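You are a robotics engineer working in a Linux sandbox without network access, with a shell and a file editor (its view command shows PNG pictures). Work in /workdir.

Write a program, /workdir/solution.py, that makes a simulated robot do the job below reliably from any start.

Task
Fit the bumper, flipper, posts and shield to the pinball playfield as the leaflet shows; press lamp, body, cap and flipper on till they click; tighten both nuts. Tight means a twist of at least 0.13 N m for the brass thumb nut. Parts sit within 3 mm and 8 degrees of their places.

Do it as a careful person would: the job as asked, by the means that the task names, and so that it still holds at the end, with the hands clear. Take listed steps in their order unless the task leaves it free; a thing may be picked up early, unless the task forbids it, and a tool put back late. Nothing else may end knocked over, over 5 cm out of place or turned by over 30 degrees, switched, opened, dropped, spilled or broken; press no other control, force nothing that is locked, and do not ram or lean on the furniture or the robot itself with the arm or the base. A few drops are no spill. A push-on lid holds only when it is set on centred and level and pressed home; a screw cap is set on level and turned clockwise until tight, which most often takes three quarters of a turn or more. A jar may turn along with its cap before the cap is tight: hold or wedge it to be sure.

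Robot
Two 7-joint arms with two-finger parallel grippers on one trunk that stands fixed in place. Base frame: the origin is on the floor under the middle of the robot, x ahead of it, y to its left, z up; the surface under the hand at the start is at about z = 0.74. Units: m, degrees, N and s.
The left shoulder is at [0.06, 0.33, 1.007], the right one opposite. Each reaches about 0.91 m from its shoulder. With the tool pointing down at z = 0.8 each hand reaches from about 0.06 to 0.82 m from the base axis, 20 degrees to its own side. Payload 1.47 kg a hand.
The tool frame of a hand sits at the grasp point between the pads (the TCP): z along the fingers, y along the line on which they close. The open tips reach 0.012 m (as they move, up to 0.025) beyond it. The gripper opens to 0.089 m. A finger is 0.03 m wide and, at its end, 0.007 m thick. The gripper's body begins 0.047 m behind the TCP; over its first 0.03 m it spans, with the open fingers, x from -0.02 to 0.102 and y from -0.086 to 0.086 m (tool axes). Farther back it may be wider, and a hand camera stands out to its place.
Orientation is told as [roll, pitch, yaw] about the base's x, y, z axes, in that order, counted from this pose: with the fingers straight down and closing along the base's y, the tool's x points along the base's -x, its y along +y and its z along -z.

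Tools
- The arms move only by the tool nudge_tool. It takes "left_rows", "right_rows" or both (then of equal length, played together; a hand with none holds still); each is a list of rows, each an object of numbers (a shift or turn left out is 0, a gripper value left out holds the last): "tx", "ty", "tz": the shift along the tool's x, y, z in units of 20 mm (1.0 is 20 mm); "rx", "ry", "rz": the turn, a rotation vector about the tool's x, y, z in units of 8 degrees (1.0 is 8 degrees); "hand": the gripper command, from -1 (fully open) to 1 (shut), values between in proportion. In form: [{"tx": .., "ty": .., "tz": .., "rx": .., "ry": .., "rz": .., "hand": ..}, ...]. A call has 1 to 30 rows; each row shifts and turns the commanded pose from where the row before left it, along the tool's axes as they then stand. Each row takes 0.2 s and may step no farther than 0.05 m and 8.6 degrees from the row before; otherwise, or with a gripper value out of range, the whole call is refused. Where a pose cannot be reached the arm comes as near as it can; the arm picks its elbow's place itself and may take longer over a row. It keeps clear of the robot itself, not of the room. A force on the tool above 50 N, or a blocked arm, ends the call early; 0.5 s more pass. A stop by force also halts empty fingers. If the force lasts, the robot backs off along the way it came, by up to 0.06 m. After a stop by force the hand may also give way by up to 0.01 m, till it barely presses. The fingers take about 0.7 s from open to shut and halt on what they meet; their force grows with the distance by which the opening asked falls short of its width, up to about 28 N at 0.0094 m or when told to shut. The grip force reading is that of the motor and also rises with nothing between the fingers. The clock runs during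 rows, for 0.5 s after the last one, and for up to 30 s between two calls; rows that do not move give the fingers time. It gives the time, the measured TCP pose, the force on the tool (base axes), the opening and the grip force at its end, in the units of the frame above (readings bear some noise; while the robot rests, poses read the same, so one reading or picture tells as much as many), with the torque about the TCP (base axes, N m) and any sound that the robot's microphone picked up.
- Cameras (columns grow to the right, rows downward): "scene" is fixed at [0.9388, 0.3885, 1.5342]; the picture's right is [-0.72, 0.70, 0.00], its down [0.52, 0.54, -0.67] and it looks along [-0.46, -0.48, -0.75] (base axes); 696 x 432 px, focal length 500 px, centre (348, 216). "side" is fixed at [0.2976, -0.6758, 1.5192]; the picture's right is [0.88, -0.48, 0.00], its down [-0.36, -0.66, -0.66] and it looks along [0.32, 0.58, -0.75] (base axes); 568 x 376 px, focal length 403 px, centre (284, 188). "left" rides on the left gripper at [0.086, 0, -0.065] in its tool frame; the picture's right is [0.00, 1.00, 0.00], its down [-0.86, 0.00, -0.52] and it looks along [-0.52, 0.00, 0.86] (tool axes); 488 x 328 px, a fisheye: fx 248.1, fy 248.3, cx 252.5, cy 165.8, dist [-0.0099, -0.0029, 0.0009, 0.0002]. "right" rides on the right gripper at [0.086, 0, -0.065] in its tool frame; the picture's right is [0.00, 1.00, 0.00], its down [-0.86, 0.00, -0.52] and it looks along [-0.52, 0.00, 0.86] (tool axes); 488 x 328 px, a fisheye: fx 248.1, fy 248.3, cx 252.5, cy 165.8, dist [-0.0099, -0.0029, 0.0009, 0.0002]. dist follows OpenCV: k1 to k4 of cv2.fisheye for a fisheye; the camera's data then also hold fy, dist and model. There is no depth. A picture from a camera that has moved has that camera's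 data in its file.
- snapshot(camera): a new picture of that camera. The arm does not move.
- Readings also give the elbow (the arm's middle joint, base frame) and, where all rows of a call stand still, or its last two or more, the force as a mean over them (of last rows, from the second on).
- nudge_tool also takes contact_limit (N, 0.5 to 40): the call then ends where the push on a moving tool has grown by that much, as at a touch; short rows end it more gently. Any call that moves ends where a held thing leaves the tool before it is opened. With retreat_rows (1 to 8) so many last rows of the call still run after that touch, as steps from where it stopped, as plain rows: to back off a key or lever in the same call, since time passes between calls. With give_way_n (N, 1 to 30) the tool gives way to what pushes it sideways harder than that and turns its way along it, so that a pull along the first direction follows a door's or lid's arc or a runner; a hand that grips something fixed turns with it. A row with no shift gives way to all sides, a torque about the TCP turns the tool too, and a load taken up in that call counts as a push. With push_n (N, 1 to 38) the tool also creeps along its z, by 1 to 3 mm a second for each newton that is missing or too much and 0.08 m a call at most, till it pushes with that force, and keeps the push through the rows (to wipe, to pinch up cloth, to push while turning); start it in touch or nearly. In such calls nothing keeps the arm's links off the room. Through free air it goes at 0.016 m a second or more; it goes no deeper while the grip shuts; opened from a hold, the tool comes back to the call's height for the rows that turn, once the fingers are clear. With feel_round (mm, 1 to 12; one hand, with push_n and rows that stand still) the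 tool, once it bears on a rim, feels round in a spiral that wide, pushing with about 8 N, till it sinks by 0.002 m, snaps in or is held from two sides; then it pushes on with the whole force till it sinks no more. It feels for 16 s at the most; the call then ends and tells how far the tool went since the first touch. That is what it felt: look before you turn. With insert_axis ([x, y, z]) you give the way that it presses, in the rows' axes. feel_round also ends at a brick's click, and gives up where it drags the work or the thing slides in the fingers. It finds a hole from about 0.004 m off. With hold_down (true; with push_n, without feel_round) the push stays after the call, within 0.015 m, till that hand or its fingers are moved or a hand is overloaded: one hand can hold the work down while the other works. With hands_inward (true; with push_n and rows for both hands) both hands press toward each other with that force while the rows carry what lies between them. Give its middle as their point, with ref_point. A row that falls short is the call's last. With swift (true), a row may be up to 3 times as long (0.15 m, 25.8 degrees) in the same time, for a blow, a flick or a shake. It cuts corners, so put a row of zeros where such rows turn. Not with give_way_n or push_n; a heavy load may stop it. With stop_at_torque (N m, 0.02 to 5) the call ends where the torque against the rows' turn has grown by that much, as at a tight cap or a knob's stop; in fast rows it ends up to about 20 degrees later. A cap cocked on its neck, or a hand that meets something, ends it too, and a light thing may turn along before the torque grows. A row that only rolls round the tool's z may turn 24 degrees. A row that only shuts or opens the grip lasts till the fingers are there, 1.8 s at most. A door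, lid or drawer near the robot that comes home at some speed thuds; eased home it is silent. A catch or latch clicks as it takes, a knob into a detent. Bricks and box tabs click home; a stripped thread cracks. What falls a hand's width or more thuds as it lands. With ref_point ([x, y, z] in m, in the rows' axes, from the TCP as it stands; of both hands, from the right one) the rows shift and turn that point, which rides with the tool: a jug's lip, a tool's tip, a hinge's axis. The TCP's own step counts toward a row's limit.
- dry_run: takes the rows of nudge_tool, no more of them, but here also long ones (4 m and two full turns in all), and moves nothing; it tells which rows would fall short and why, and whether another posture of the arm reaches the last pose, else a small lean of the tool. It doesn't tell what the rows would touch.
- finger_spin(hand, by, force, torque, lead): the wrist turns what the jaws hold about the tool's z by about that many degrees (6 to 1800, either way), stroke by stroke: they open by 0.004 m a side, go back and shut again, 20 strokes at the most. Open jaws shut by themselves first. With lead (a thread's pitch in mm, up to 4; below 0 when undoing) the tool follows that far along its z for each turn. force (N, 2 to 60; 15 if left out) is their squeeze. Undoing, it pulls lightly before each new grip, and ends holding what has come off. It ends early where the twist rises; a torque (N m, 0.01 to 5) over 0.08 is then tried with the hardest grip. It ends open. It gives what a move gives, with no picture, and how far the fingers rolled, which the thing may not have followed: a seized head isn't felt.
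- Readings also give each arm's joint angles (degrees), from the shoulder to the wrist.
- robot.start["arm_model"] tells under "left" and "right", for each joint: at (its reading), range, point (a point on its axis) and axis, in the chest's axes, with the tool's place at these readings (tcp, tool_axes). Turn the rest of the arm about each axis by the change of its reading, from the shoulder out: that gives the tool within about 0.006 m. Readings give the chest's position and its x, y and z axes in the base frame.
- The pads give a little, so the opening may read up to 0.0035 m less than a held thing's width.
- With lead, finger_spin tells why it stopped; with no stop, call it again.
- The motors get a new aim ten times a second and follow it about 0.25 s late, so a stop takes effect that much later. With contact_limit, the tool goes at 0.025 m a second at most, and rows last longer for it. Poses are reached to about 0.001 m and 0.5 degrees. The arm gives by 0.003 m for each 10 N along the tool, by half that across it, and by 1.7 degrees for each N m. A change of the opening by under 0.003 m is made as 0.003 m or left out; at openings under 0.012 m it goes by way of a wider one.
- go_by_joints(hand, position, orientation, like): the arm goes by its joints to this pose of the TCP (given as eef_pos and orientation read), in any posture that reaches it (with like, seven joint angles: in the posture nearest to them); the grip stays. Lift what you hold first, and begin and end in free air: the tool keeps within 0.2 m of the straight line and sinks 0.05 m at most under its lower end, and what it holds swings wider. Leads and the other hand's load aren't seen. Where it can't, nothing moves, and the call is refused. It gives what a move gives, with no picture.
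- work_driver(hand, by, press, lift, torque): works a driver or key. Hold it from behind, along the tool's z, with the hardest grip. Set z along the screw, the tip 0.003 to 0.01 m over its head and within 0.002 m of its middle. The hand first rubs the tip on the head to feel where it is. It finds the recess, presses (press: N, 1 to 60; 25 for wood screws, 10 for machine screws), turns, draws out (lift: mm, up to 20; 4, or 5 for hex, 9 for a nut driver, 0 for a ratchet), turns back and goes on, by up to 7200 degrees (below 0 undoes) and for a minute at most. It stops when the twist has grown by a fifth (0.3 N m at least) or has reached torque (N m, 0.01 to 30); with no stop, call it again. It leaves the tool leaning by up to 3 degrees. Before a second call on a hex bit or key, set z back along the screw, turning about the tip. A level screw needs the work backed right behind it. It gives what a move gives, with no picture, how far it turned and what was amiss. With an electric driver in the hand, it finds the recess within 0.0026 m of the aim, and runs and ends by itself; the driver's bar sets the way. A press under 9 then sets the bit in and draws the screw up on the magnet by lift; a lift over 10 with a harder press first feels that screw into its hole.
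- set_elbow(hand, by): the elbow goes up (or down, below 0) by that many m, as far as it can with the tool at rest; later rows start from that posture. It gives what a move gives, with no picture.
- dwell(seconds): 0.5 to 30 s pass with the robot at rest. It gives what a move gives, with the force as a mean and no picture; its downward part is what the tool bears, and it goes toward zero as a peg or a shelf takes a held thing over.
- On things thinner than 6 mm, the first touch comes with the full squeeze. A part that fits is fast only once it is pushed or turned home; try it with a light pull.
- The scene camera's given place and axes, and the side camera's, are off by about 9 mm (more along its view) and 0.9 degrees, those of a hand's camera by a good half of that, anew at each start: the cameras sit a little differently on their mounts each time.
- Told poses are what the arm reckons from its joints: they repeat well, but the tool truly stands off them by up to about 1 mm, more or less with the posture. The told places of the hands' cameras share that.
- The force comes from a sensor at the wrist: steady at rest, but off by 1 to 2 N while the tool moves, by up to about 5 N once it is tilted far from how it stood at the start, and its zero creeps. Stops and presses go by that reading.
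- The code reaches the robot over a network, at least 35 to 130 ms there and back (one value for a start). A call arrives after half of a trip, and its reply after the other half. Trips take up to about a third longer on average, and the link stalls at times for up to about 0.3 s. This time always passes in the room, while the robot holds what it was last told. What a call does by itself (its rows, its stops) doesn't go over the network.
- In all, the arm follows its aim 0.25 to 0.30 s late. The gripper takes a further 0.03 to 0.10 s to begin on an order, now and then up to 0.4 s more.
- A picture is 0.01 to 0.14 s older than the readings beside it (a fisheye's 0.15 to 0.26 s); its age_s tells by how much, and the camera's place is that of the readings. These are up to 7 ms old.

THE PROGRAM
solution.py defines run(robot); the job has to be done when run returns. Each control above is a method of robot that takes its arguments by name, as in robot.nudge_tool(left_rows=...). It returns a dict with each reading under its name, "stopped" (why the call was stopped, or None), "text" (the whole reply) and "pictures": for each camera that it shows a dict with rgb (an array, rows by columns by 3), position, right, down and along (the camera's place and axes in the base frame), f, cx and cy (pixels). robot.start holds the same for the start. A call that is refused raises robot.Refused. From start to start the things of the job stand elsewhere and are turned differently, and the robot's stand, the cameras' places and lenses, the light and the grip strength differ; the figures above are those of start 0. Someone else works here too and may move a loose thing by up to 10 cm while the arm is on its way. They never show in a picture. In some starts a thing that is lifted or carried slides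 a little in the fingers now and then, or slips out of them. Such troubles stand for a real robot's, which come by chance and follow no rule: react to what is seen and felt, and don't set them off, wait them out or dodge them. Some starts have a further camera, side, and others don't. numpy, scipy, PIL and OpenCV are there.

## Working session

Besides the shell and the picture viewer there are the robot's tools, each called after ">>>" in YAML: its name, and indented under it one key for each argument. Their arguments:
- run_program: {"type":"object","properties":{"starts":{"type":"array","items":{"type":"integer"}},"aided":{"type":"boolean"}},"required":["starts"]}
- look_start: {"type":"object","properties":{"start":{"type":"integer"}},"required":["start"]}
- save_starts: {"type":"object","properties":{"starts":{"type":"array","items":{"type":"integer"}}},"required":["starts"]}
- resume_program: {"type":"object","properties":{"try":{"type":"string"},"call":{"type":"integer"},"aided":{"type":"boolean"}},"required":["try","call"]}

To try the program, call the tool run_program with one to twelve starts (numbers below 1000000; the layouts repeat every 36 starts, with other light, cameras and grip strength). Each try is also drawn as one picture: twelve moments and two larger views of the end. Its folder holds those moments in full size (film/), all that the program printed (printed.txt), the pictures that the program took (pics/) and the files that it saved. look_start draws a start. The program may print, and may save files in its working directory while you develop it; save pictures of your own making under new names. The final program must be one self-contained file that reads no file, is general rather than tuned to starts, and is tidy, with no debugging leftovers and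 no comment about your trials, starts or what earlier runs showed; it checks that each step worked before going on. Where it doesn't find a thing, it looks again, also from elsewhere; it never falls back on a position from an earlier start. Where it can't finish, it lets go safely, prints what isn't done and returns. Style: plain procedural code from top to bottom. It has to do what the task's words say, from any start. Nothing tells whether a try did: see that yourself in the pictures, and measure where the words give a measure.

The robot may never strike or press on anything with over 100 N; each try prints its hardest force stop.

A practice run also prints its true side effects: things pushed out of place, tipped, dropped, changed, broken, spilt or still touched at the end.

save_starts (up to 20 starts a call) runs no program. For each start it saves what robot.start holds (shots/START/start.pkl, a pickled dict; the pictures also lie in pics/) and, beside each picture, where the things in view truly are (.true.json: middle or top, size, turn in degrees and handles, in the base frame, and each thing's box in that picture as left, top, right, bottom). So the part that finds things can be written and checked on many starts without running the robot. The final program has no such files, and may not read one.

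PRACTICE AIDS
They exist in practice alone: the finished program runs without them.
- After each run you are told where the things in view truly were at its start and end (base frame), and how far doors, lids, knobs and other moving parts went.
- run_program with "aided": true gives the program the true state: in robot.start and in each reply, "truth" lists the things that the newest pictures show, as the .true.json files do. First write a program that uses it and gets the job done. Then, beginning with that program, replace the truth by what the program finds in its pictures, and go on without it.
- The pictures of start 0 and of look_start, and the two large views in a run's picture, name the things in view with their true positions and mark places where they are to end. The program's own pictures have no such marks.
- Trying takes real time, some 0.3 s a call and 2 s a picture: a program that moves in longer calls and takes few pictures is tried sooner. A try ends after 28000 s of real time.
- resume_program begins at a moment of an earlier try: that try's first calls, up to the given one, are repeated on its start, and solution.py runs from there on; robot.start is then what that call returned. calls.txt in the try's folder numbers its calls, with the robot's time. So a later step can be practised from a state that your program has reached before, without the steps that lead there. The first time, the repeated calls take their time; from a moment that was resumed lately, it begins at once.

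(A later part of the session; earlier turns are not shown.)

```bash
cd /workdir && wc -l src/*.py && cat mk.sh build.sh && cat src/a_base.py src/b_arm.py
```

```text
  157 src/a_base.py
  185 src/b_arm.py
  155 src/c_board.py
   27 src/d_calib.py
  204 src/e_shapes.py
  321 src/f_find.py
  113 src/g_room.py
  240 src/h_plan.py
  116 src/i_look.py
  260 src/j_hand.py
   80 src/k_run.py
 1858 total
# development build: one file with the dev hooks in
cd /workdir; ./build.sh
(echo 'import sys; sys.path.insert(0,"/workdir"); import dev'; cat core.py) > solution.py
python3 -m pyflakes core.py 2>/dev/null | grep -Ev "'(note|st|keep|heard|true_offset|checkpoint|begin_dev|end_dev)'"
cd /workdir; cat src/[a-y]_*.py > core.py
"""Assemble the pinball playfield piece as its leaflet shows.

Lengths are in metres and angles in degrees unless a name says otherwise.
Poses are 4 x 4 matrices in the base frame.
"""
import functools
import itertools
from types import SimpleNamespace

import cv2
import numpy as np
from scipy.ndimage import gaussian_filter1d, maximum_filter1d
from scipy.optimize import least_squares
from scipy.spatial import KDTree
from scipy.spatial.transform import Rotation

MM = 0.001
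HANDS = ("left", "right")
TABLE_Z = 0.74
UP = np.array([0.0, 0.0, 1.0])


# ---------------------------------------------------------------- geometry

def unit(v):
    v = np.asarray(v, float)
    return v / (np.linalg.norm(v, axis=-1, keepdims=True) + 1e-12)


def frame(position=(0, 0, 0), rotation=np.eye(3)):
    pose = np.eye(4)
    pose[:3, :3] = rotation
    pose[:3, 3] = position
    return pose


def shift(x=0.0, y=0.0, z=0.0):
    return frame((x, y, z))


def turn(axis, degrees):
    return frame(rotation=Rotation.from_euler(axis, degrees, degrees=True).as_matrix())


def twist(x):
    """The pose given by a shift in millimetres and a rotation vector in degrees."""
    return frame(np.asarray(x[:3]) * MM, Rotation.from_rotvec(np.radians(x[3:6])).as_matrix())


def untwist(pose):
    return np.r_[pose[:3, 3] / MM, np.degrees(Rotation.from_matrix(pose[:3, :3]).as_rotvec())]


def inverse(pose):
    return frame(-pose[:3, 3] @ pose[:3, :3], pose[:3, :3].T)


def apply(pose, points):
    """Carries points by one pose, or by each of a stack of poses."""
    return np.asarray(points) @ np.swapaxes(pose[..., :3, :3], -1, -2) + (
        pose[:3, 3] if pose.ndim == 2 else pose[:, None, :3, 3])


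def heading(v):
    return np.degrees(np.arctan2(v[1], v[0]))


def wrap(degrees):
    return (degrees + 180) % 360 - 180


def upright(x, y, z, yaw=0.0):
    return shift(x, y, z) @ turn("z", yaw)


def arc(centre, radius, count, start=0.0, end=360.0):
    """Points on a circular arc in the plane and their outward normals."""
    angles = np.radians(start + (end - start) * (np.arange(count) + 0.5) / count)
    normals = np.c_[np.cos(angles), np.sin(angles)]
    return np.asarray(centre) + radius * normals, normals


def rounded_outline(centres, radii, step):
    """Points and normals round the hull of circles that are listed anticlockwise."""
    centres = np.array(centres, float)
    count = len(centres)
    sides = []
    for i in range(count):
        span = centres[(i + 1) % count] - centres[i]
        taper = (radii[i] - radii[(i + 1) % count]) / np.linalg.norm(span)
        sides.append(heading(span) - np.degrees(np.arccos(taper)))
    pieces = []
    for i in range(count):
        sweep = (sides[i] - sides[i - 1]) % 360
        pieces.append(arc(centres[i], radii[i], int(np.radians(sweep) * radii[i] / step) + 1,
                          sides[i - 1], sides[i - 1] + sweep))
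        normal = np.array([np.cos(np.radians(sides[i])), np.sin(np.radians(sides[i]))])
        first = centres[i] + radii[i] * normal
        last = centres[(i + 1) % count] + radii[(i + 1) % count] * normal
        points = np.linspace(first, last, int(np.linalg.norm(last - first) / step) + 2)
        pieces.append((points, np.tile(normal, (len(points), 1))))
    return np.vstack([p for p, _ in pieces]), np.vstack([n for _, n in pieces])


def lifted(points, z=0.0):
    return np.c_[points, np.full(len(points), z)]


# ---------------------------------------------------------------- cameras

def make_view(picture):
    axes = np.array([picture["right"], picture["down"], picture["along"]]).T
    told = frame(picture["position"], Rotation.from_matrix(axes).as_matrix())
    return SimpleNamespace(
        rgb=np.asarray(picture["rgb"], np.float32), told=told, pose=told,
        focus=np.array([picture["f"], picture.get("fy", picture["f"])]),
        centre=np.array([picture["cx"], picture["cy"]]), dist=picture.get("dist"),
        clear=np.ones(picture["rgb"].shape[:2], np.float32), grain=None, paints={}, hand=None)


def to_pixels(view, local):
    """Pixels of points that are given in the camera's own frame."""
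    if view.dist is None:
        scale = 1 / np.maximum(local[..., 2], 1e-3)
    else:
        radius = np.hypot(local[..., 0], local[..., 1]) + 1e-12
        angle = np.arctan2(radius, local[..., 2])
        square = np.minimum(angle * angle, 2.0)
        k = view.dist
        scale = angle * (1 + square * (k[0] + square * (k[1] + square * (k[2] + square * k[3])))) / radius
    return view.centre + view.focus * local[..., :2] * scale[..., None]


def project(view, points):
    return to_pixels(view, (np.asarray(points) - view.pose[:3, 3]) @ view.pose[:3, :3])


def sample(image, pixels):
    """Bilinear values of an image at pixels of any array shape; zero outside it."""
    flat = np.ascontiguousarray(pixels, np.float32).reshape(-1, 2)
    padded = np.zeros(((len(flat) // 512 + 1) * 512, 2), np.float32)
    padded[:len(flat)] = flat
    values = cv2.remap(image, padded.reshape(-1, 512, 2), None, cv2.INTER_LINEAR)
    return values.reshape(len(padded), -1)[:len(flat)].reshape(pixels.shape[:-1] + image.shape[2:])


def plane_grid(low, high, step, z=0.0):
    """Points of a level grid; rows run along y and columns along x."""
    x, y = np.meshgrid(np.arange(low[0], high[0], step), np.arange(low[1], high[1], step))
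    return np.stack([x, y, np.full_like(x, z)], -1)


def flatten(view, grid, blur=0.0):
    """The picture laid onto a grid of points, and where it shows the grid."""
    pixels = project(view, grid)
    rgb = cv2.GaussianBlur(view.rgb, (0, 0), blur) if blur else view.rgb
    return sample(rgb, pixels), sample(view.clear, pixels) > 0.9


# ---------------------------------------------------------------- kinematics

TOOL_DOWN = np.diag([-1.0, 1.0, -1.0, 1.0])
CAMERA_IN_TOOL = shift(0.0864, 0, -0.064) @ turn("y", -31.1) @ turn("z", 90)
FULL_OPENING = 0.0885


def make_arm(start, hand):
    model = {key: np.array(value, float) for key, value in start["arm_model"][hand].items()}
    chest = np.array(start["chest position"])
    return SimpleNamespace(
        name=hand, side=1 if hand == "left" else -1, at=model["at"], limits=model["range"],
        points=model["point"] + chest, axes=unit(model["axis"]), shoulder=model["point"][0] + chest,
        home=frame(model["tcp"] + chest, Rotation.from_matrix(model["tool_axes"].T).as_matrix()),
        mount=np.eye(4), aim=None, held=None)


def forward(arm, joints):
    """Tool poses, joint places and joint axes for a stack of joint angles."""
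    angles = np.radians(joints - arm.at)[..., None, None]
    cross = np.cross(np.eye(3), arm.axes[:, None])
    links = np.zeros((len(joints), 7, 4, 4))
    links[..., :3, :3] = np.sin(angles) * cross + (1 - np.cos(angles)) * (cross @ cross)
    links[..., :3, 3:] = -links[..., :3, :3] @ arm.points[..., None]
    carried = np.stack(list(itertools.accumulate(np.swapaxes(links + np.eye(4), 0, 1), np.matmul)), 1)
    places = carried[..., :3, :3] @ arm.points[..., None] + carried[..., :3, 3:]
    return carried[:, 6] @ arm.home, places[..., 0], (carried[..., :3, :3] @ arm.axes[..., None])[..., 0]


def solve_joints(arm, poses, seed=None):
    """Elbow-up joint angles for a stack of tool poses, and which poses they reach."""
    if seed is None:
        wrist = poses[:, :3, 3] - 0.25 * poses[:, :3, 2] - arm.shoulder
        joints = np.tile([0.0, 15, 0, 115, 0, 70, 0], (len(poses), 1))
        joints[:, 0] = -arm.side * heading(wrist.T)
        rest = np.swapaxes(forward(arm, joints)[0], 1, 2)[:, :3, :3] @ poses[:, :3, :3]
        joints[:, 6] = -arm.side * heading((rest[:, 0, 0] + rest[:, 1, 1], rest[:, 1, 0] - rest[:, 0, 1]))
    else:
        joints = np.array(np.broadcast_to(seed, (len(poses), 7)), float)
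    freedom = np.array([1, 1, 0.5, 1, 1, 1, 1])
    for _ in range(25):
        tool, places, axes = forward(arm, joints)
        spin = Rotation.from_matrix(poses[:, :3, :3] @ np.swapaxes(tool[:, :3, :3], 1, 2)).as_rotvec()
        error = np.c_[poses[:, :3, 3] - tool[:, :3, 3], 0.2 * spin]
        if abs(error).max() < 1e-5:
            break
        rates = np.concatenate([np.cross(axes, tool[:, None, :3, 3] - places), 0.2 * axes], 2) * freedom[:, None]
        pull = np.linalg.solve(np.swapaxes(rates, 1, 2) @ rates + 1e-4 * np.eye(6), error[..., None])
        step = np.degrees((rates @ pull)[..., 0] * freedom)
        joints += step * np.minimum(1, 20 / (abs(step).max(1, keepdims=True) + 1e-9))
        if seed is None:
            joints[:, 6] = wrap(joints[:, 6])
        joints = np.clip(joints, arm.limits[:, 0] + 3, arm.limits[:, 1] - 3)
    return joints, np.linalg.norm(error, axis=1) < 0.0005


def tool_pose(position, azimuth, tilt=0.0, spin=0.0):
    """A hand with its camera toward the azimuth, its fingers swung that way by tilt, then rolled by spin."""
    return upright(*position, azimuth) @ turn("y", -tilt) @ turn("x", 180) @ turn("z", spin)


def tip_reach(opening):
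    """How far the fingertips stand beyond the tool point at an opening."""
    return np.interp(opening / MM, (0, 15, 30, 45, 60, 75, 89), (24.4, 25.1, 24.8, 23.4, 20.9, 17.2, 12)) * MM


def hand_boxes(opening):
    """The hand as boxes (low corner, high corner) in the tool frame; the first eight are its fingers."""
    pad, tip = opening / 2 / MM, tip_reach(opening) / MM
    finger = np.array([[(-15, pad, tip - 7), (15, pad + 7, tip)],
                       [(-15, pad, tip - 40), (15, pad + 14, tip - 7)],
                       [(-15, pad + 2, tip - 55), (15, pad + 24, tip - 40)],
                       [(-12, pad + 2, -80), (12, min(pad + 47, 86), tip - 54)]])
    body = [[(-30, -54, -190), (38, 54, -45)], [(-56, -17, -120), (-30, 17, -82)], [(38, -15, -125), (106, 15, -55)]]
    return np.sort(np.concatenate([finger, finger * (1, -1, 1), body]), 1) * MM


def box_points(low, high, step):
    """Points all over the faces of a box."""
    lines = [np.linspace(a, b, int((b - a) / step) + 2) for a, b in zip(low, high)]
    points = np.stack(np.meshgrid(*lines), -1).reshape(-1, 3)
    return points[((points == low) | (points == high)).any(1)]


# ---------------------------------------------------------------- moving

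def reading(job, arm, name):
    return np.array(job.state[f"{arm.name}_{name}"], float)


def gap_now(job, arm):
    return float(reading(job, arm, "opening"))


def tool_now(job, arm):
    return shift(*reading(job, arm, "eef_pos")) @ turn("xyz", reading(job, arm, "orientation")) @ TOOL_DOWN


def rows_between(start, end, step, turn_step=8.0):
    """Rows for nudge_tool along a straight line with an even turn."""
    change = untwist(inverse(start) @ end)
    count = int(max(np.linalg.norm(change[:3]) * MM / step, np.linalg.norm(change[3:]) / turn_step) - 1e-6) + 1
    rows = []
    for i in range(count):
        ahead = change[:3] @ twist(change * i / count)[:3, :3]
        rows.append(dict(zip(("tx", "ty", "tz", "rx", "ry", "rz"),
                             map(float, np.r_[ahead / 20, change[3:] / 8] / count))))
    return rows


def call(job, control, **arguments):
    """Uses one of the robot's controls and listens for a click; gives the reason if it was stopped."""
    job.state = {**job.state, **getattr(job.robot, control)(**arguments)}
    job.settled = control in ("dwell", "snapshot")
    job.clicked |= "snap" in job.state["text"].partition("heard:")[2].partition("\n")[0]
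    heard(job) #dev
    return job.state["stopped"]


def nudge(job, arm, rows, **options):
    return call(job, "nudge_tool", **{f"{arm.name}_rows": rows}, **options)


def glide(job, arm, pose, step=0.02, **options):
    """Moves the tool straight to a pose; gives the reason if it was stopped."""
    rows = rows_between(arm.aim, pose, step)
    stopped = None
    while rows and not stopped:
        stopped = nudge(job, arm, rows[:30], **options)
        rows = rows[30:]
    arm.aim = tool_now(job, arm) if stopped else pose
    return stopped


def swing(job, arm, pose, joints):
    """Goes to a pose by the joints; False if the robot won't."""
    angles = Rotation.from_matrix((pose @ TOOL_DOWN)[:3, :3]).as_euler("xyz", degrees=True)
    try:
        stopped = call(job, "go_by_joints", hand=arm.name, position=pose[:3, 3].tolist(),
                       orientation=angles.tolist(), like=joints.tolist())
    except job.robot.Refused as e: #dev
        note("   refused", reading(job, arm, "joint angles"), joints.round(), str(e)[:150]) #dev
        return False #dev
    except job.robot.Refused:
        return False
    arm.aim = tool_now(job, arm) if stopped else pose
    return not stopped


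def home_in(job, arm, pose):
    """Makes up for what the tool, in free air, misses a pose by."""
    for _ in range(2):
        if abs(untwist(inverse(pose) @ tool_now(job, arm))).max() > 0.5:
            glide(job, arm, pose @ inverse(tool_now(job, arm)) @ arm.aim)
    arm.aim = pose


def set_opening(job, arm, width):
    nudge(job, arm, [{"hand": float(np.clip(1 - 2 * (width + 0.0005) / 0.089, -1, 1))}])


def look(job, arm):
    """A picture from a hand at rest, with the camera's corrected place."""
    if not job.settled:
        call(job, "dwell", seconds=0.5)
    call(job, "snapshot", camera=arm.name)
    view = make_view(job.state["pictures"][arm.name])
    view.hand, view.tool, view.opening = arm.name, tool_now(job, arm), gap_now(job, arm)
    return mounted(view, arm.mount)


def mounted(view, mount, fingers=True):
    """Gives a hand's view its camera's true place and blanks the lens's rim and the hand itself."""
    view.pose = view.told @ mount
    covered = cv2.morphologyEx(np.uint8(view.rgb.max(-1) < 14), cv2.MORPH_OPEN, np.ones((9, 9)))
    covered[:, 80:-80] = 0
    covered = cv2.dilate(covered, np.ones((7, 7)))
    covered[302:] = 1
    for low, high in hand_boxes(view.opening)[:8 * fingers]:
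        pixels = project(view, apply(view.tool, box_points(low, high, 0.02)))
        cv2.fillConvexPoly(covered, cv2.convexHull(np.int32(pixels.round())), 1)
    view.clear, view.grain = np.float32(1 - covered), None
    return view
```

```bash
cd /workdir && cat src/c_board.py src/d_calib.py
```

```text
# ---------------------------------------------------------------- the playfield

BOARD_TOP = 0.034
BOARD_HALF = np.array([0.135, 0.085])
PRINT_SCALE = np.array([0.9926, 0.9885]) * MM
BUMPER_MM = (-72, 20)
DOTS_MM = ((0, 58), (6, 28), (12, -2))
STUDS_MM = ((58, 58), (102, 18), (108, 62))
SHAFT_MM, FLIPPER_TIP_MM = (88, -34), (37.8, -63)
WORK_LOW, WORK_HIGH = np.array([0.15, -0.7]), np.array([1.1, 1.1])
PATCH_HALF = 0.6


def draw_print(step):
    """The playfield's print with a margin of table round it, as a coarse template."""
    fine = 0.001
    half = np.round((BOARD_HALF + 0.012) / step) * step
    x, y = np.moveaxis(plane_grid(-half + fine / 2, half, fine)[..., :2] / PRINT_SCALE, -1, 0)
    light = np.degrees(np.arctan2(y - BUMPER_MM[1], x - BUMPER_MM[0])) % 22.5 < 11.25
    image = np.where(light[..., None], (70, 135, 175), (60, 95, 140)).astype(np.float32)
    discs = [(BUMPER_MM, 48, (215, 210, 195)), (BUMPER_MM, 45, (205, 105, 75)),
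             (BUMPER_MM, 39, (215, 210, 195)), (BUMPER_MM, 37, (60, 75, 100))]
    discs += [(dot, 10.5, (220, 195, 85)) for dot in DOTS_MM]
    discs += [(stud, 10, (190, 170, 120)) for stud in STUDS_MM]
    discs.append((np.mean(STUDS_MM, 0), 17, (190, 170, 120)))
    for inset, colour in ((0.8, (215, 210, 195)), (-0.8, (50, 65, 95))):
        for share in np.linspace(0, 1, 20):
            centre = np.add(np.multiply(SHAFT_MM, 1 - share), np.multiply(FLIPPER_TIP_MM, share))
            discs.append((centre, 15 - 5.7 * share + inset, colour))
    discs.append((SHAFT_MM, 8, (190, 190, 190)))
    for centre, radius, colour in discs:
        image[np.hypot(x - centre[0], y - centre[1]) < radius] = colour
    image[(abs(x + 75) < 48) & (abs(y + 60) < 6)] = (125, 150, 170)
    image[(abs(x) > 135) | (abs(y) > 85)] = (165, 130, 90)
    return cv2.resize(image, None, fx=fine / step, fy=fine / step, interpolation=cv2.INTER_AREA)


def pattern(image, shown, width):
    """Local contrast of an image, freed from glare and brightness."""
    weight = shown.astype(np.float32)

    def smooth(values, sigma):
        total = cv2.GaussianBlur(values * weight[..., None], (0, 0), sigma).reshape(values.shape)
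        return total / (cv2.GaussianBlur(weight, (0, 0), sigma)[..., None] + 1e-3)

    detail = smooth(image, 0.8) - smooth(image, width)
    energy = smooth((detail ** 2).mean(-1, keepdims=True), 1.5 * width)
    return (detail / np.sqrt(energy + 30) * weight[..., None]).astype(np.float32)


def match_print(view, near=None):
    """Searches a view for the playfield, anywhere or close to a pose; gives (pose, score)."""
    step = 0.004 if near is None else 0.002
    template = draw_print(step)
    template = pattern(template, np.ones(template.shape[:2], bool), 0.012 / step)
    z = TABLE_Z + BOARD_TOP
    if near is None:
        grid = plane_grid((0.25, -0.5), (1.0, 0.7), step, z)
        yaws = np.arange(0, 360, 6)
    else:
        grid = plane_grid(near[:2, 3] - 0.2, near[:2, 3] + 0.2, step, z)
        yaws = heading(near[:, 0]) + np.arange(-8, 8.1, 2)
    image = pattern(*flatten(view, grid, 0.6), 0.012 / step)
    size = int(0.33 / step) | 1
    best = (None, -1.0)
    for yaw in yaws:
        spin = turn("z", yaw)[:2, :2]
        offset = (size - 1) / 2 - spin @ (np.array(template.shape[1::-1]) - 1) / 2
        turned = cv2.warpAffine(template, np.c_[spin, offset], (size, size))
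        scores = cv2.matchTemplate(image, turned, cv2.TM_CCORR) / (turned ** 2).sum()
        row, column = np.unravel_index(scores.argmax(), scores.shape)
        if scores[row, column] > best[1]:
            best = (upright(*grid[row + size // 2, column + size // 2], yaw), scores[row, column])
    return best


def print_edges():
    """Points on the print's edges with their normals, colour steps and kinds."""
    groups = [(arc(BUMPER_MM, 36.85, 60), (1, 0.8, 0.6), "bold"),
              (arc(BUMPER_MM, 48, 72), (-1, -0.8, -0.5), "bold")]
    groups += [(arc(dot, 10.4, 20), (-1, -0.7, 0), "bold") for dot in DOTS_MM]
    for stud, (start, end) in zip(STUDS_MM, ((25, 295), (155, 415), (-80, 165))):
        groups.append((arc(stud, 10, 14, start, end), (-1, -0.7, 0), "bold"))
    groups.append((rounded_outline((SHAFT_MM, FLIPPER_TIP_MM), (14.9, 9.3), 3.5), (1, 1, 0.8), "line"))
    covers = [(dot, 15) for dot in DOTS_MM + STUDS_MM] + [((90, 45), 26)]
    covers += [(centre, 18) for centre in np.linspace(SHAFT_MM, FLIPPER_TIP_MM, 4)]
    for ray in range(32):
        along = turn("z", 11.25 * ray)[:2, :2]
        points = BUMPER_MM + np.arange(53, 230, 5)[:, None] * along[:, 0]
        keep = (abs(points) < (130, 80)).all(1) & ~((points[:, 0] < -20) & (abs(points[:, 1] + 60) < 12))
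        for centre, radius in covers:
            keep &= np.linalg.norm(points - centre, axis=1) > radius
        groups.append(((points[keep], np.tile(along[:, 1] * (-1) ** ray, (keep.sum(), 1))), (0.2, 1, 1), "ray"))
    corners = np.array([(135, 85), (-135, 85), (-135, -85), (135, -85)])
    groups.append((rounded_outline(corners, (0.1,) * 4, 9), (1, 0, -1), "rim"))
    counts = [len(points) for (points, _), _, _ in groups]
    return SimpleNamespace(
        points=lifted(np.vstack([points for (points, _), _, _ in groups]) * PRINT_SCALE),
        normals=lifted(np.vstack([normals for (_, normals), _, _ in groups])),
        steps=np.repeat(unit([step for _, step, _ in groups]), counts, 0),
        kinds=np.repeat([kind for _, _, kind in groups], counts))


PRINT = print_edges()


def find_print_edges(view, board, reach):
    """Looks for each edge of the print within reach pixels of where the pose puts it."""
    pixels = project(view, apply(board, PRINT.points))
    along = unit(project(view, apply(board, PRINT.points + 1e-4 * np.cross(UP, PRINT.normals))) - pixels)
    across = along[:, ::-1] * (-1, 1)
    offsets = np.arange(-reach - 3, reach + 3.01, 0.25)
    line = pixels[:, None] + offsets[:, None] * across[:, None]
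    colours = sample(view.rgb, line[:, :, None] + np.arange(-1.5, 2)[:, None] * along[:, None, None]).mean(2)
    profile = np.einsum("nsc,nc->ns", colours, PRINT.steps)
    response = 4 * gaussian_filter1d(profile, 3, order=1)
    thin = PRINT.kinds == "line"
    response[thin] = -16 * gaussian_filter1d(profile[thin] - profile[thin].mean(1, keepdims=True), 4, order=2)
    response = response[:, 12:-12]
    peak = response[:, 1:-1].argmax(1) + 1
    before, top, after = (response[np.arange(len(peak)), peak + i] for i in (-1, 0, 1))
    shown = sample(view.clear, line).min(1) > 0.9
    found = shown & (top >= before) & (top >= after) & (top > 1.0)
    offset = offsets[12:][peak] + 0.125 * (before - after) / np.minimum(before - 2 * top + after, -1e-6)
    return pixels + offset[:, None] * across, across, found, shown


def track_print(view, board, reaches=(5, 3, 2), slack=(4, 4, 2, 0.3, 0.3, 1.5)):
    """Refines the playfield's pose in one view; slack tells how far off it may be."""
    x = np.zeros(6)
    for reach in reaches:
        pixels, across, found, shown = find_print_edges(view, board @ twist(x), reach)
        used = PRINT.kinds != ("ray" if reach > 5 else "rim")
        found &= used
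        points, pixels, across = PRINT.points[found], pixels[found], across[found]

        def misses(x):
            return ((project(view, apply(board @ twist(x), points)) - pixels) * across).sum(1)

        def costs(x):
            return np.r_[soften(misses(x) * 6 / reach), x / slack]

        if found.sum() < 40:
            return SimpleNamespace(pose=board, count=0, share=0.0)
        x = least_squares(costs, x, method="lm", max_nfev=70).x
    good = abs(misses(x)) < 0.5
    return SimpleNamespace(pose=board @ twist(x), points=points[good], pixels=pixels[good], across=across[good],
                           count=good.sum(), share=good.sum() / (shown & used).sum())


def soften(misses):
    """Residuals whose squares grow only slowly for outliers."""
    return np.sign(misses) * np.sqrt(np.log1p(misses ** 2))


# ---------------------------------------------------------------- calibrating the hand cameras

def locate_print(view, near):
    """The playfield's pose in a view whose camera may be a centimetre or two off."""
    rough, _ = match_print(view, near)
    return track_print(view, rough, (10, 7, 4, 2.5, 2), (15, 15, 15, 2, 2, 4))


def fit_mount(views, tracks):
    """The camera's true place on its hand and the playfield's pose, from several views of the print."""
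    first = tracks[0].pose
    guess = upright(*first[:2, 3], TABLE_Z + BOARD_TOP, heading(first[:, 0]))
    sway = np.array([0.25, 0.25, 0.25, 0.04, 0.04, 0.04])

    def costs(x):
        board = guess @ twist(x[6:12])
        terms = [x[:12] / (10, 10, 15, 1, 1, 1, 50, 50, 0.3, 0.15, 0.15, 10), x[12:] / np.tile(sway, len(views))]
        for i, (view, track) in enumerate(zip(views, tracks)):
            to_camera = inverse(view.told @ twist(x[:6])) @ board @ twist(x[12 + 6 * i:18 + 6 * i])
            misses = ((to_pixels(view, apply(to_camera, track.points)) - track.pixels) * track.across).sum(1)
            terms.append(misses / 0.6)
        return np.concatenate(terms)

    x = least_squares(costs, np.zeros(12 + 6 * len(views)), method="lm", max_nfev=600).x
    return twist(x[:6]), guess @ twist(x[6:12])
```

```bash
cd /workdir && cat src/e_shapes.py
```

```text
# ---------------------------------------------------------------- the shapes of the parts

HOLES_MM = np.array(STUDS_MM) - np.mean(STUDS_MM, 0)


def loft(outline, *profile):
    """A surface swept round an outline, as facets and the edges between them.

    The profile lists (offset, height) in millimetres with the outside to its right;
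    an offset of None is the outline's middle, and a word names the paint from there on.
    """
    points, normals = outline
    hoops, paints, paint = [], [], None
    for item in profile:
        if isinstance(item, str):
            paint = item
            continue
        hoop = lifted(0 * points + points.mean(0) if item[0] is None else points + item[0] * normals, item[1])
        count = int(np.linalg.norm(hoop - hoops[-1], axis=1).max() / 3) + 1 if hoops else 0
        hoops += list(np.linspace(hoops[-1], hoop, count + 1)[1:]) if hoops else [hoop]
        paints += [paint] * count
    corners = np.array(hoops) * MM
    round_steps = np.roll(corners, -1, 1) - corners
    middles = corners + round_steps / 2
    widths, lengths = (round_steps[1:] + round_steps[:-1]) / 2, np.diff(middles, axis=0)
    facing = unit(np.cross(widths, lengths)).reshape(-1, 3)
    paints = np.repeat(paints, len(points))
    index = np.arange(len(facing)).reshape(-1, len(points))
    pairs = np.r_[np.c_[index[:-1].ravel(), index[1:].ravel()], np.c_[np.roll(index, 1, 1).ravel(), index.ravel()]]
    first, second = pairs.T
    return SimpleNamespace(
        centres=((middles[1:] + middles[:-1]) / 2).reshape(-1, 3), normals=facing, paints=paints,
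        widths=widths.reshape(-1, 3), lengths=lengths.reshape(-1, 3),
        points=np.r_[middles[1:-1], (corners[1:] + corners[:-1]) / 2].reshape(-1, 3),
        tangents=np.r_[round_steps[1:-1], np.diff(corners, axis=0)].reshape(-1, 3), sides=facing[pairs],
        sharp=((facing[first] * facing[second]).sum(1) < 0.72) | (paints[first] != paints[second]))


def lathe(count, *profile, at=(0, 0)):
    return loft(arc(at, 0, count), *profile)


def joined(*shapes):
    return SimpleNamespace(**{key: np.concatenate([vars(shape)[key] for shape in shapes]) for key in vars(shapes[0])})


def ring_shape():
    pieces = [lathe(48, "steel", (17, 38.6), (17, 37.1), (28, 41.2), (28, 44.2), (17, 40.1), (17, 38.6))]
    for side in (-1, 1):
        ear = rounded_outline(side * np.array([(36.8, 3.7), (28, 3.7), (28, -3.7), (36.8, -3.7)]), (0.1,) * 4, 3)
        pieces.append(loft(ear, "steel", (None, 41.5), (0, 41.5), (0, 44), (None, 44)))
        pieces.append(lathe(10, "steel", (0, 0), (1.3, 0.4), (2.2, 2), (2.2, 41.5), at=(side * 33, 0)))
    return joined(*pieces)


def shield_shape():
    plate = loft(rounded_outline(HOLES_MM, (10, 10, 10), 2.5), "orange", (None, 0), (0, 0), (0, 3), (None, 3))
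    holes = [lathe(14, "orange", (3.5, 3), (3, 3), "dark", (3, 0), "orange", (3.5, 0), at=hole) for hole in HOLES_MM]
    tips = arc((0, 0), 1, 10)[0] * np.tile((12.7, 5), 5)[:, None]
    star = np.linspace(tips, np.roll(tips, -1, 0), 3, endpoint=False, axis=1).reshape(-1, 2)
    return joined(plate, *holes, loft((star, unit(star)), "orange", (0.5, 3.1), (0, 3.1), "white", (None, 3.1)))


SHAPES = {
    "spring": lathe(32, "steel", (9.1, 4), (9.1, 1.3), (9.35, 0.75), (9.9, 0.5), (10.45, 0.75), (10.7, 1.3),
                    (10.7, 7.7), (10.45, 8.25), (9.9, 8.5), (9.35, 8.25), (9.1, 7.7), (9.1, 4)),
    "skirt": lathe(48, "yellow", (8.7, 7), (13, 7), (25, 0), (27, 0), (27, 1), (13, 10), (13, 17), (8.7, 17), (8.7, 7),
                   (9, 7)),
    "ring": ring_shape(),
    "lamp": lathe(20, "brass", (0, 0), (3, 0), (3.7, 0.3), (4, 1), (4, 9.2), "amber", (6.4, 11.7), (6.4, 21),
                  (5.5, 23.5), (3.2, 25.3), (0, 26)),
    "body": lathe(48, "white", (8.5, 8), (8.5, 0), (13, 0), (13, 10), (24.1, 15.8), (24.1, 31), (21.6, 31),
                  (21.6, 16), (7.1, 12.8), (7.1, 8)),
    "cap": lathe(48, "red", (0, 12), (18, 12), (18, 0), (21, 0), (21, 5.5), (27.8, 5.5), (27.8, 14.6), (23, 18.4),
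                 (15, 20.1), "white", (8.9, 20.1), "blue", (0, 20.1)),
    "flipper": loft(rounded_outline(((0, 0), (58, 0)), (10.5, 5), 2.5), "white", (None, 0), (0, 0), (0, 3.2),
                    "red", (1.4, 4.2), (2, 6), (2, 12.4), (1.4, 14.2), (0, 15.2),
                    "white", (0, 19.8), (-0.6, 21.4), (-2, 22), (None, 22)),
    "post": lathe(24, "green", (3, 0), (7.6, 0), (7, 11.5), "steel", (8.1, 12.2), (8.6, 13.6), (8.1, 15), (6.7, 15.7),
                  "green", (6.5, 24), (3, 24), "dark", (3, 20)),
    "shield": shield_shape(),
    "nut": lathe(32, "dark", (2.3, 3), (2.3, 0), "brass", (6, 0), (6, 4), (10, 4), (10, 13), (2.3, 13), "dark", (2.3, 10)),
}
PINS = joined(
    lathe(24, "white", (8, 0), (8, 21), "brass", (6.3, 21), (6.3, 33), (4.45, 33), (4.45, 25), at=BUMPER_MM),
    lathe(12, "steel", (3.2, 1), (3.2, 17), (0, 17), at=SHAFT_MM),
    *(lathe(10, "steel", (2, 0), (2, top), (0, top), at=stud) for stud, top in zip(STUDS_MM, (30, 36, 36))))
LEAFLET = loft(rounded_outline(((0, -210), (297, -210), (297, 210), (0, 210)), (0.1,) * 4, 8),
               "white", (0, -1), (0, 0), (-2, 0))
LEAFLET_SLOPE = turn("y", -63.2)


def screened(shape, pose, others):
    """The shape with the facets of other placed shapes added, which then hide some of it."""
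    shape = SimpleNamespace(**vars(shape))
    for other, place in others:
        local = inverse(pose) @ place
        shape.centres = np.r_[shape.centres, apply(local, other.centres)]
        for key in ("normals", "widths", "lengths"):
            vars(shape)[key] = np.r_[vars(shape)[key], vars(other)[key] @ local[:3, :3].T]
    return shape


def seen_edges(shape, eye):
    """Which edges of a shape show as outline or crease from a point in the shape's frame."""
    rays = unit(eye - shape.points)
    front = np.einsum("esk,ek->es", shape.sides, rays) > 0
    chosen = np.flatnonzero((front[:, 0] != front[:, 1]) | (shape.sharp & front.any(1)))
    return chosen[~hidden(shape, shape.points[chosen], eye)]


def hidden(shape, points, eye):
    """Which points the shape covers as seen from the eye."""
    facets = ((eye - shape.centres) * shape.normals).sum(1) > 0
    centres, normals = shape.centres[facets], shape.normals[facets]
    rays = unit(eye - points)
    depth = ((centres * normals).sum(1) - points @ normals.T) / np.maximum(rays @ normals.T, 1e-6)
    hit = depth > 1.5 * MM
    for side in (shape.widths[facets], shape.lengths[facets]):
        hit &= abs(points @ side.T + depth * (rays @ side.T) - (centres * side).sum(1)) < 0.52 * (side ** 2).sum(1)
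    return hit.any(1)


def outline_in(view, shape, pose):
    """The edges of a placed shape in a view: points in the shape's frame, pixels, directions and weights."""
    chosen = seen_edges(shape, apply(inverse(pose), view.pose[:3, 3]))
    points = shape.points[chosen]
    pixels = project(view, apply(pose, points))
    runs = project(view, apply(pose, points + shape.tangents[chosen])) - pixels
    return points, pixels, unit(runs), np.linalg.norm(runs, axis=1)


# ---------------------------------------------------------------- fitting shapes to pictures

def grain(view):
    """For each pixel the doubled angle of its edge, as a vector that fades where there is only noise."""
    if view.grain is None:
        smooth = cv2.GaussianBlur(view.rgb, (0, 0), 0.7)
        dx, dy = (cv2.Scharr(smooth, -1, i, 1 - i, scale=1 / 32) for i in (1, 0))
        xx, xy, yy = (dx * dx).sum(-1), (dx * dy).sum(-1), (dy * dy).sum(-1)
        floor = 15 + 4 * np.median((xx + yy)[view.clear > 0])
        view.grain = np.dstack([yy - xx, -2 * xy]) * (view.clear / (xx + yy + floor))[..., None]
    return view.grain


def edge_scores(view, shape, pose, offsets=np.zeros((1, 3))):
    """How well the picture's edges follow the shape's, for each of some shifts of it; 1 is best."""
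    points, _, along, weights = outline_in(view, shape, pose)
    doubled = np.c_[along[:, 0] ** 2 - along[:, 1] ** 2, 2 * along.prod(1)] * (weights / (weights.sum() + 1e-9))[:, None]
    return np.einsum("nek,ek->n", sample(grain(view), project(view, apply(pose, points) + offsets[:, None])), doubled)


def search_shape(views, shape, poses, span, step):
    """The best level shift of each of some poses, as (score, pose) with the best first."""
    offsets = plane_grid((-span, -span), (span + step / 2,) * 2, step).reshape(-1, 3)
    offsets = offsets[np.linalg.norm(offsets, axis=1) <= span + step / 2]
    found = []
    for pose in poses:
        scores = np.mean([edge_scores(view, shape, pose, offsets) for view in views], 0)
        found.append((scores.max(), frame(offsets[scores.argmax()]) @ pose))
    return sorted(found, key=lambda item: -item[0])


def find_shape_edges(view, shape, pose, reach):
    """The picture's edges next to those of the placed shape."""
    points, pixels, along, weights = outline_in(view, shape, pose)
    across = along[:, ::-1] * (-1, 1)
    offsets = np.arange(-reach - 2, reach + 2.01, 0.25)
    line = pixels[:, None] + offsets[:, None] * across[:, None]
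    colours = sample(view.rgb, line[:, :, None] + np.arange(-1, 2)[:, None] * along[:, None, None]).mean(2)
    response = np.linalg.norm(4 * gaussian_filter1d(colours, 2.4, axis=1, order=1), axis=2)[:, 8:-8]
    offsets = offsets[9:-9]
    before, top, after = response[:, :-2], response[:, 1:-1], response[:, 2:]
    appeal = (top >= before) * (top >= after) * top / (top + 15) / (1 + (offsets / reach) ** 2 * 3)
    best = np.arange(len(points)), appeal.argmax(1)
    offset = offsets[best[1]] + 0.125 * (before - after)[best] / np.minimum((before - 2 * top + after)[best], -1e-6)
    trust = (appeal[best] > 0) * top[best] ** 2 / (top[best] ** 2 + 100) * (sample(view.clear, line).min(1) > 0.9)
    found = pixels + offset[:, None] * across
    beside = abs(found @ along.T - (pixels * along).sum(1)) < weights / 2 + 0.2
    nearer = abs(found @ across.T - (pixels * across).sum(1)) < abs(offset)[:, None] - 0.3
    trust *= ~(beside & nearer & (abs(along @ along.T) > 0.9)).any(1)
    return points, found, across, np.sqrt(trust * np.minimum(weights, 4) / 4)


def fit_shape(views, shape, pose, slack, about, guess=None):
    """Refines a pose; slack tells how far it may be off along and round the axes of the frame about."""
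    local = inverse(about) @ pose
    x = np.zeros(6) if guess is None else untwist(inverse(about) @ guess @ inverse(local)).round(3)
    for reach in (3, 2, 1.5):
        edges = [find_shape_edges(view, shape, about @ twist(x) @ local, reach) for view in views]

        def costs(x):
            moved = about @ twist(x) @ local
            terms = [x / slack]
            for view, (points, pixels, across, weights) in zip(views, edges):
                misses = ((project(view, apply(moved, points)) - pixels) * across).sum(1)
                terms.append(weights * soften(misses * 3 / reach))
            return np.concatenate(terms)

        x = least_squares(costs, x, method="lm", max_nfev=70).x
    pose = about @ twist(x) @ local
    return np.mean([edge_scores(view, shape, pose)[0] for view in views]), pose
```

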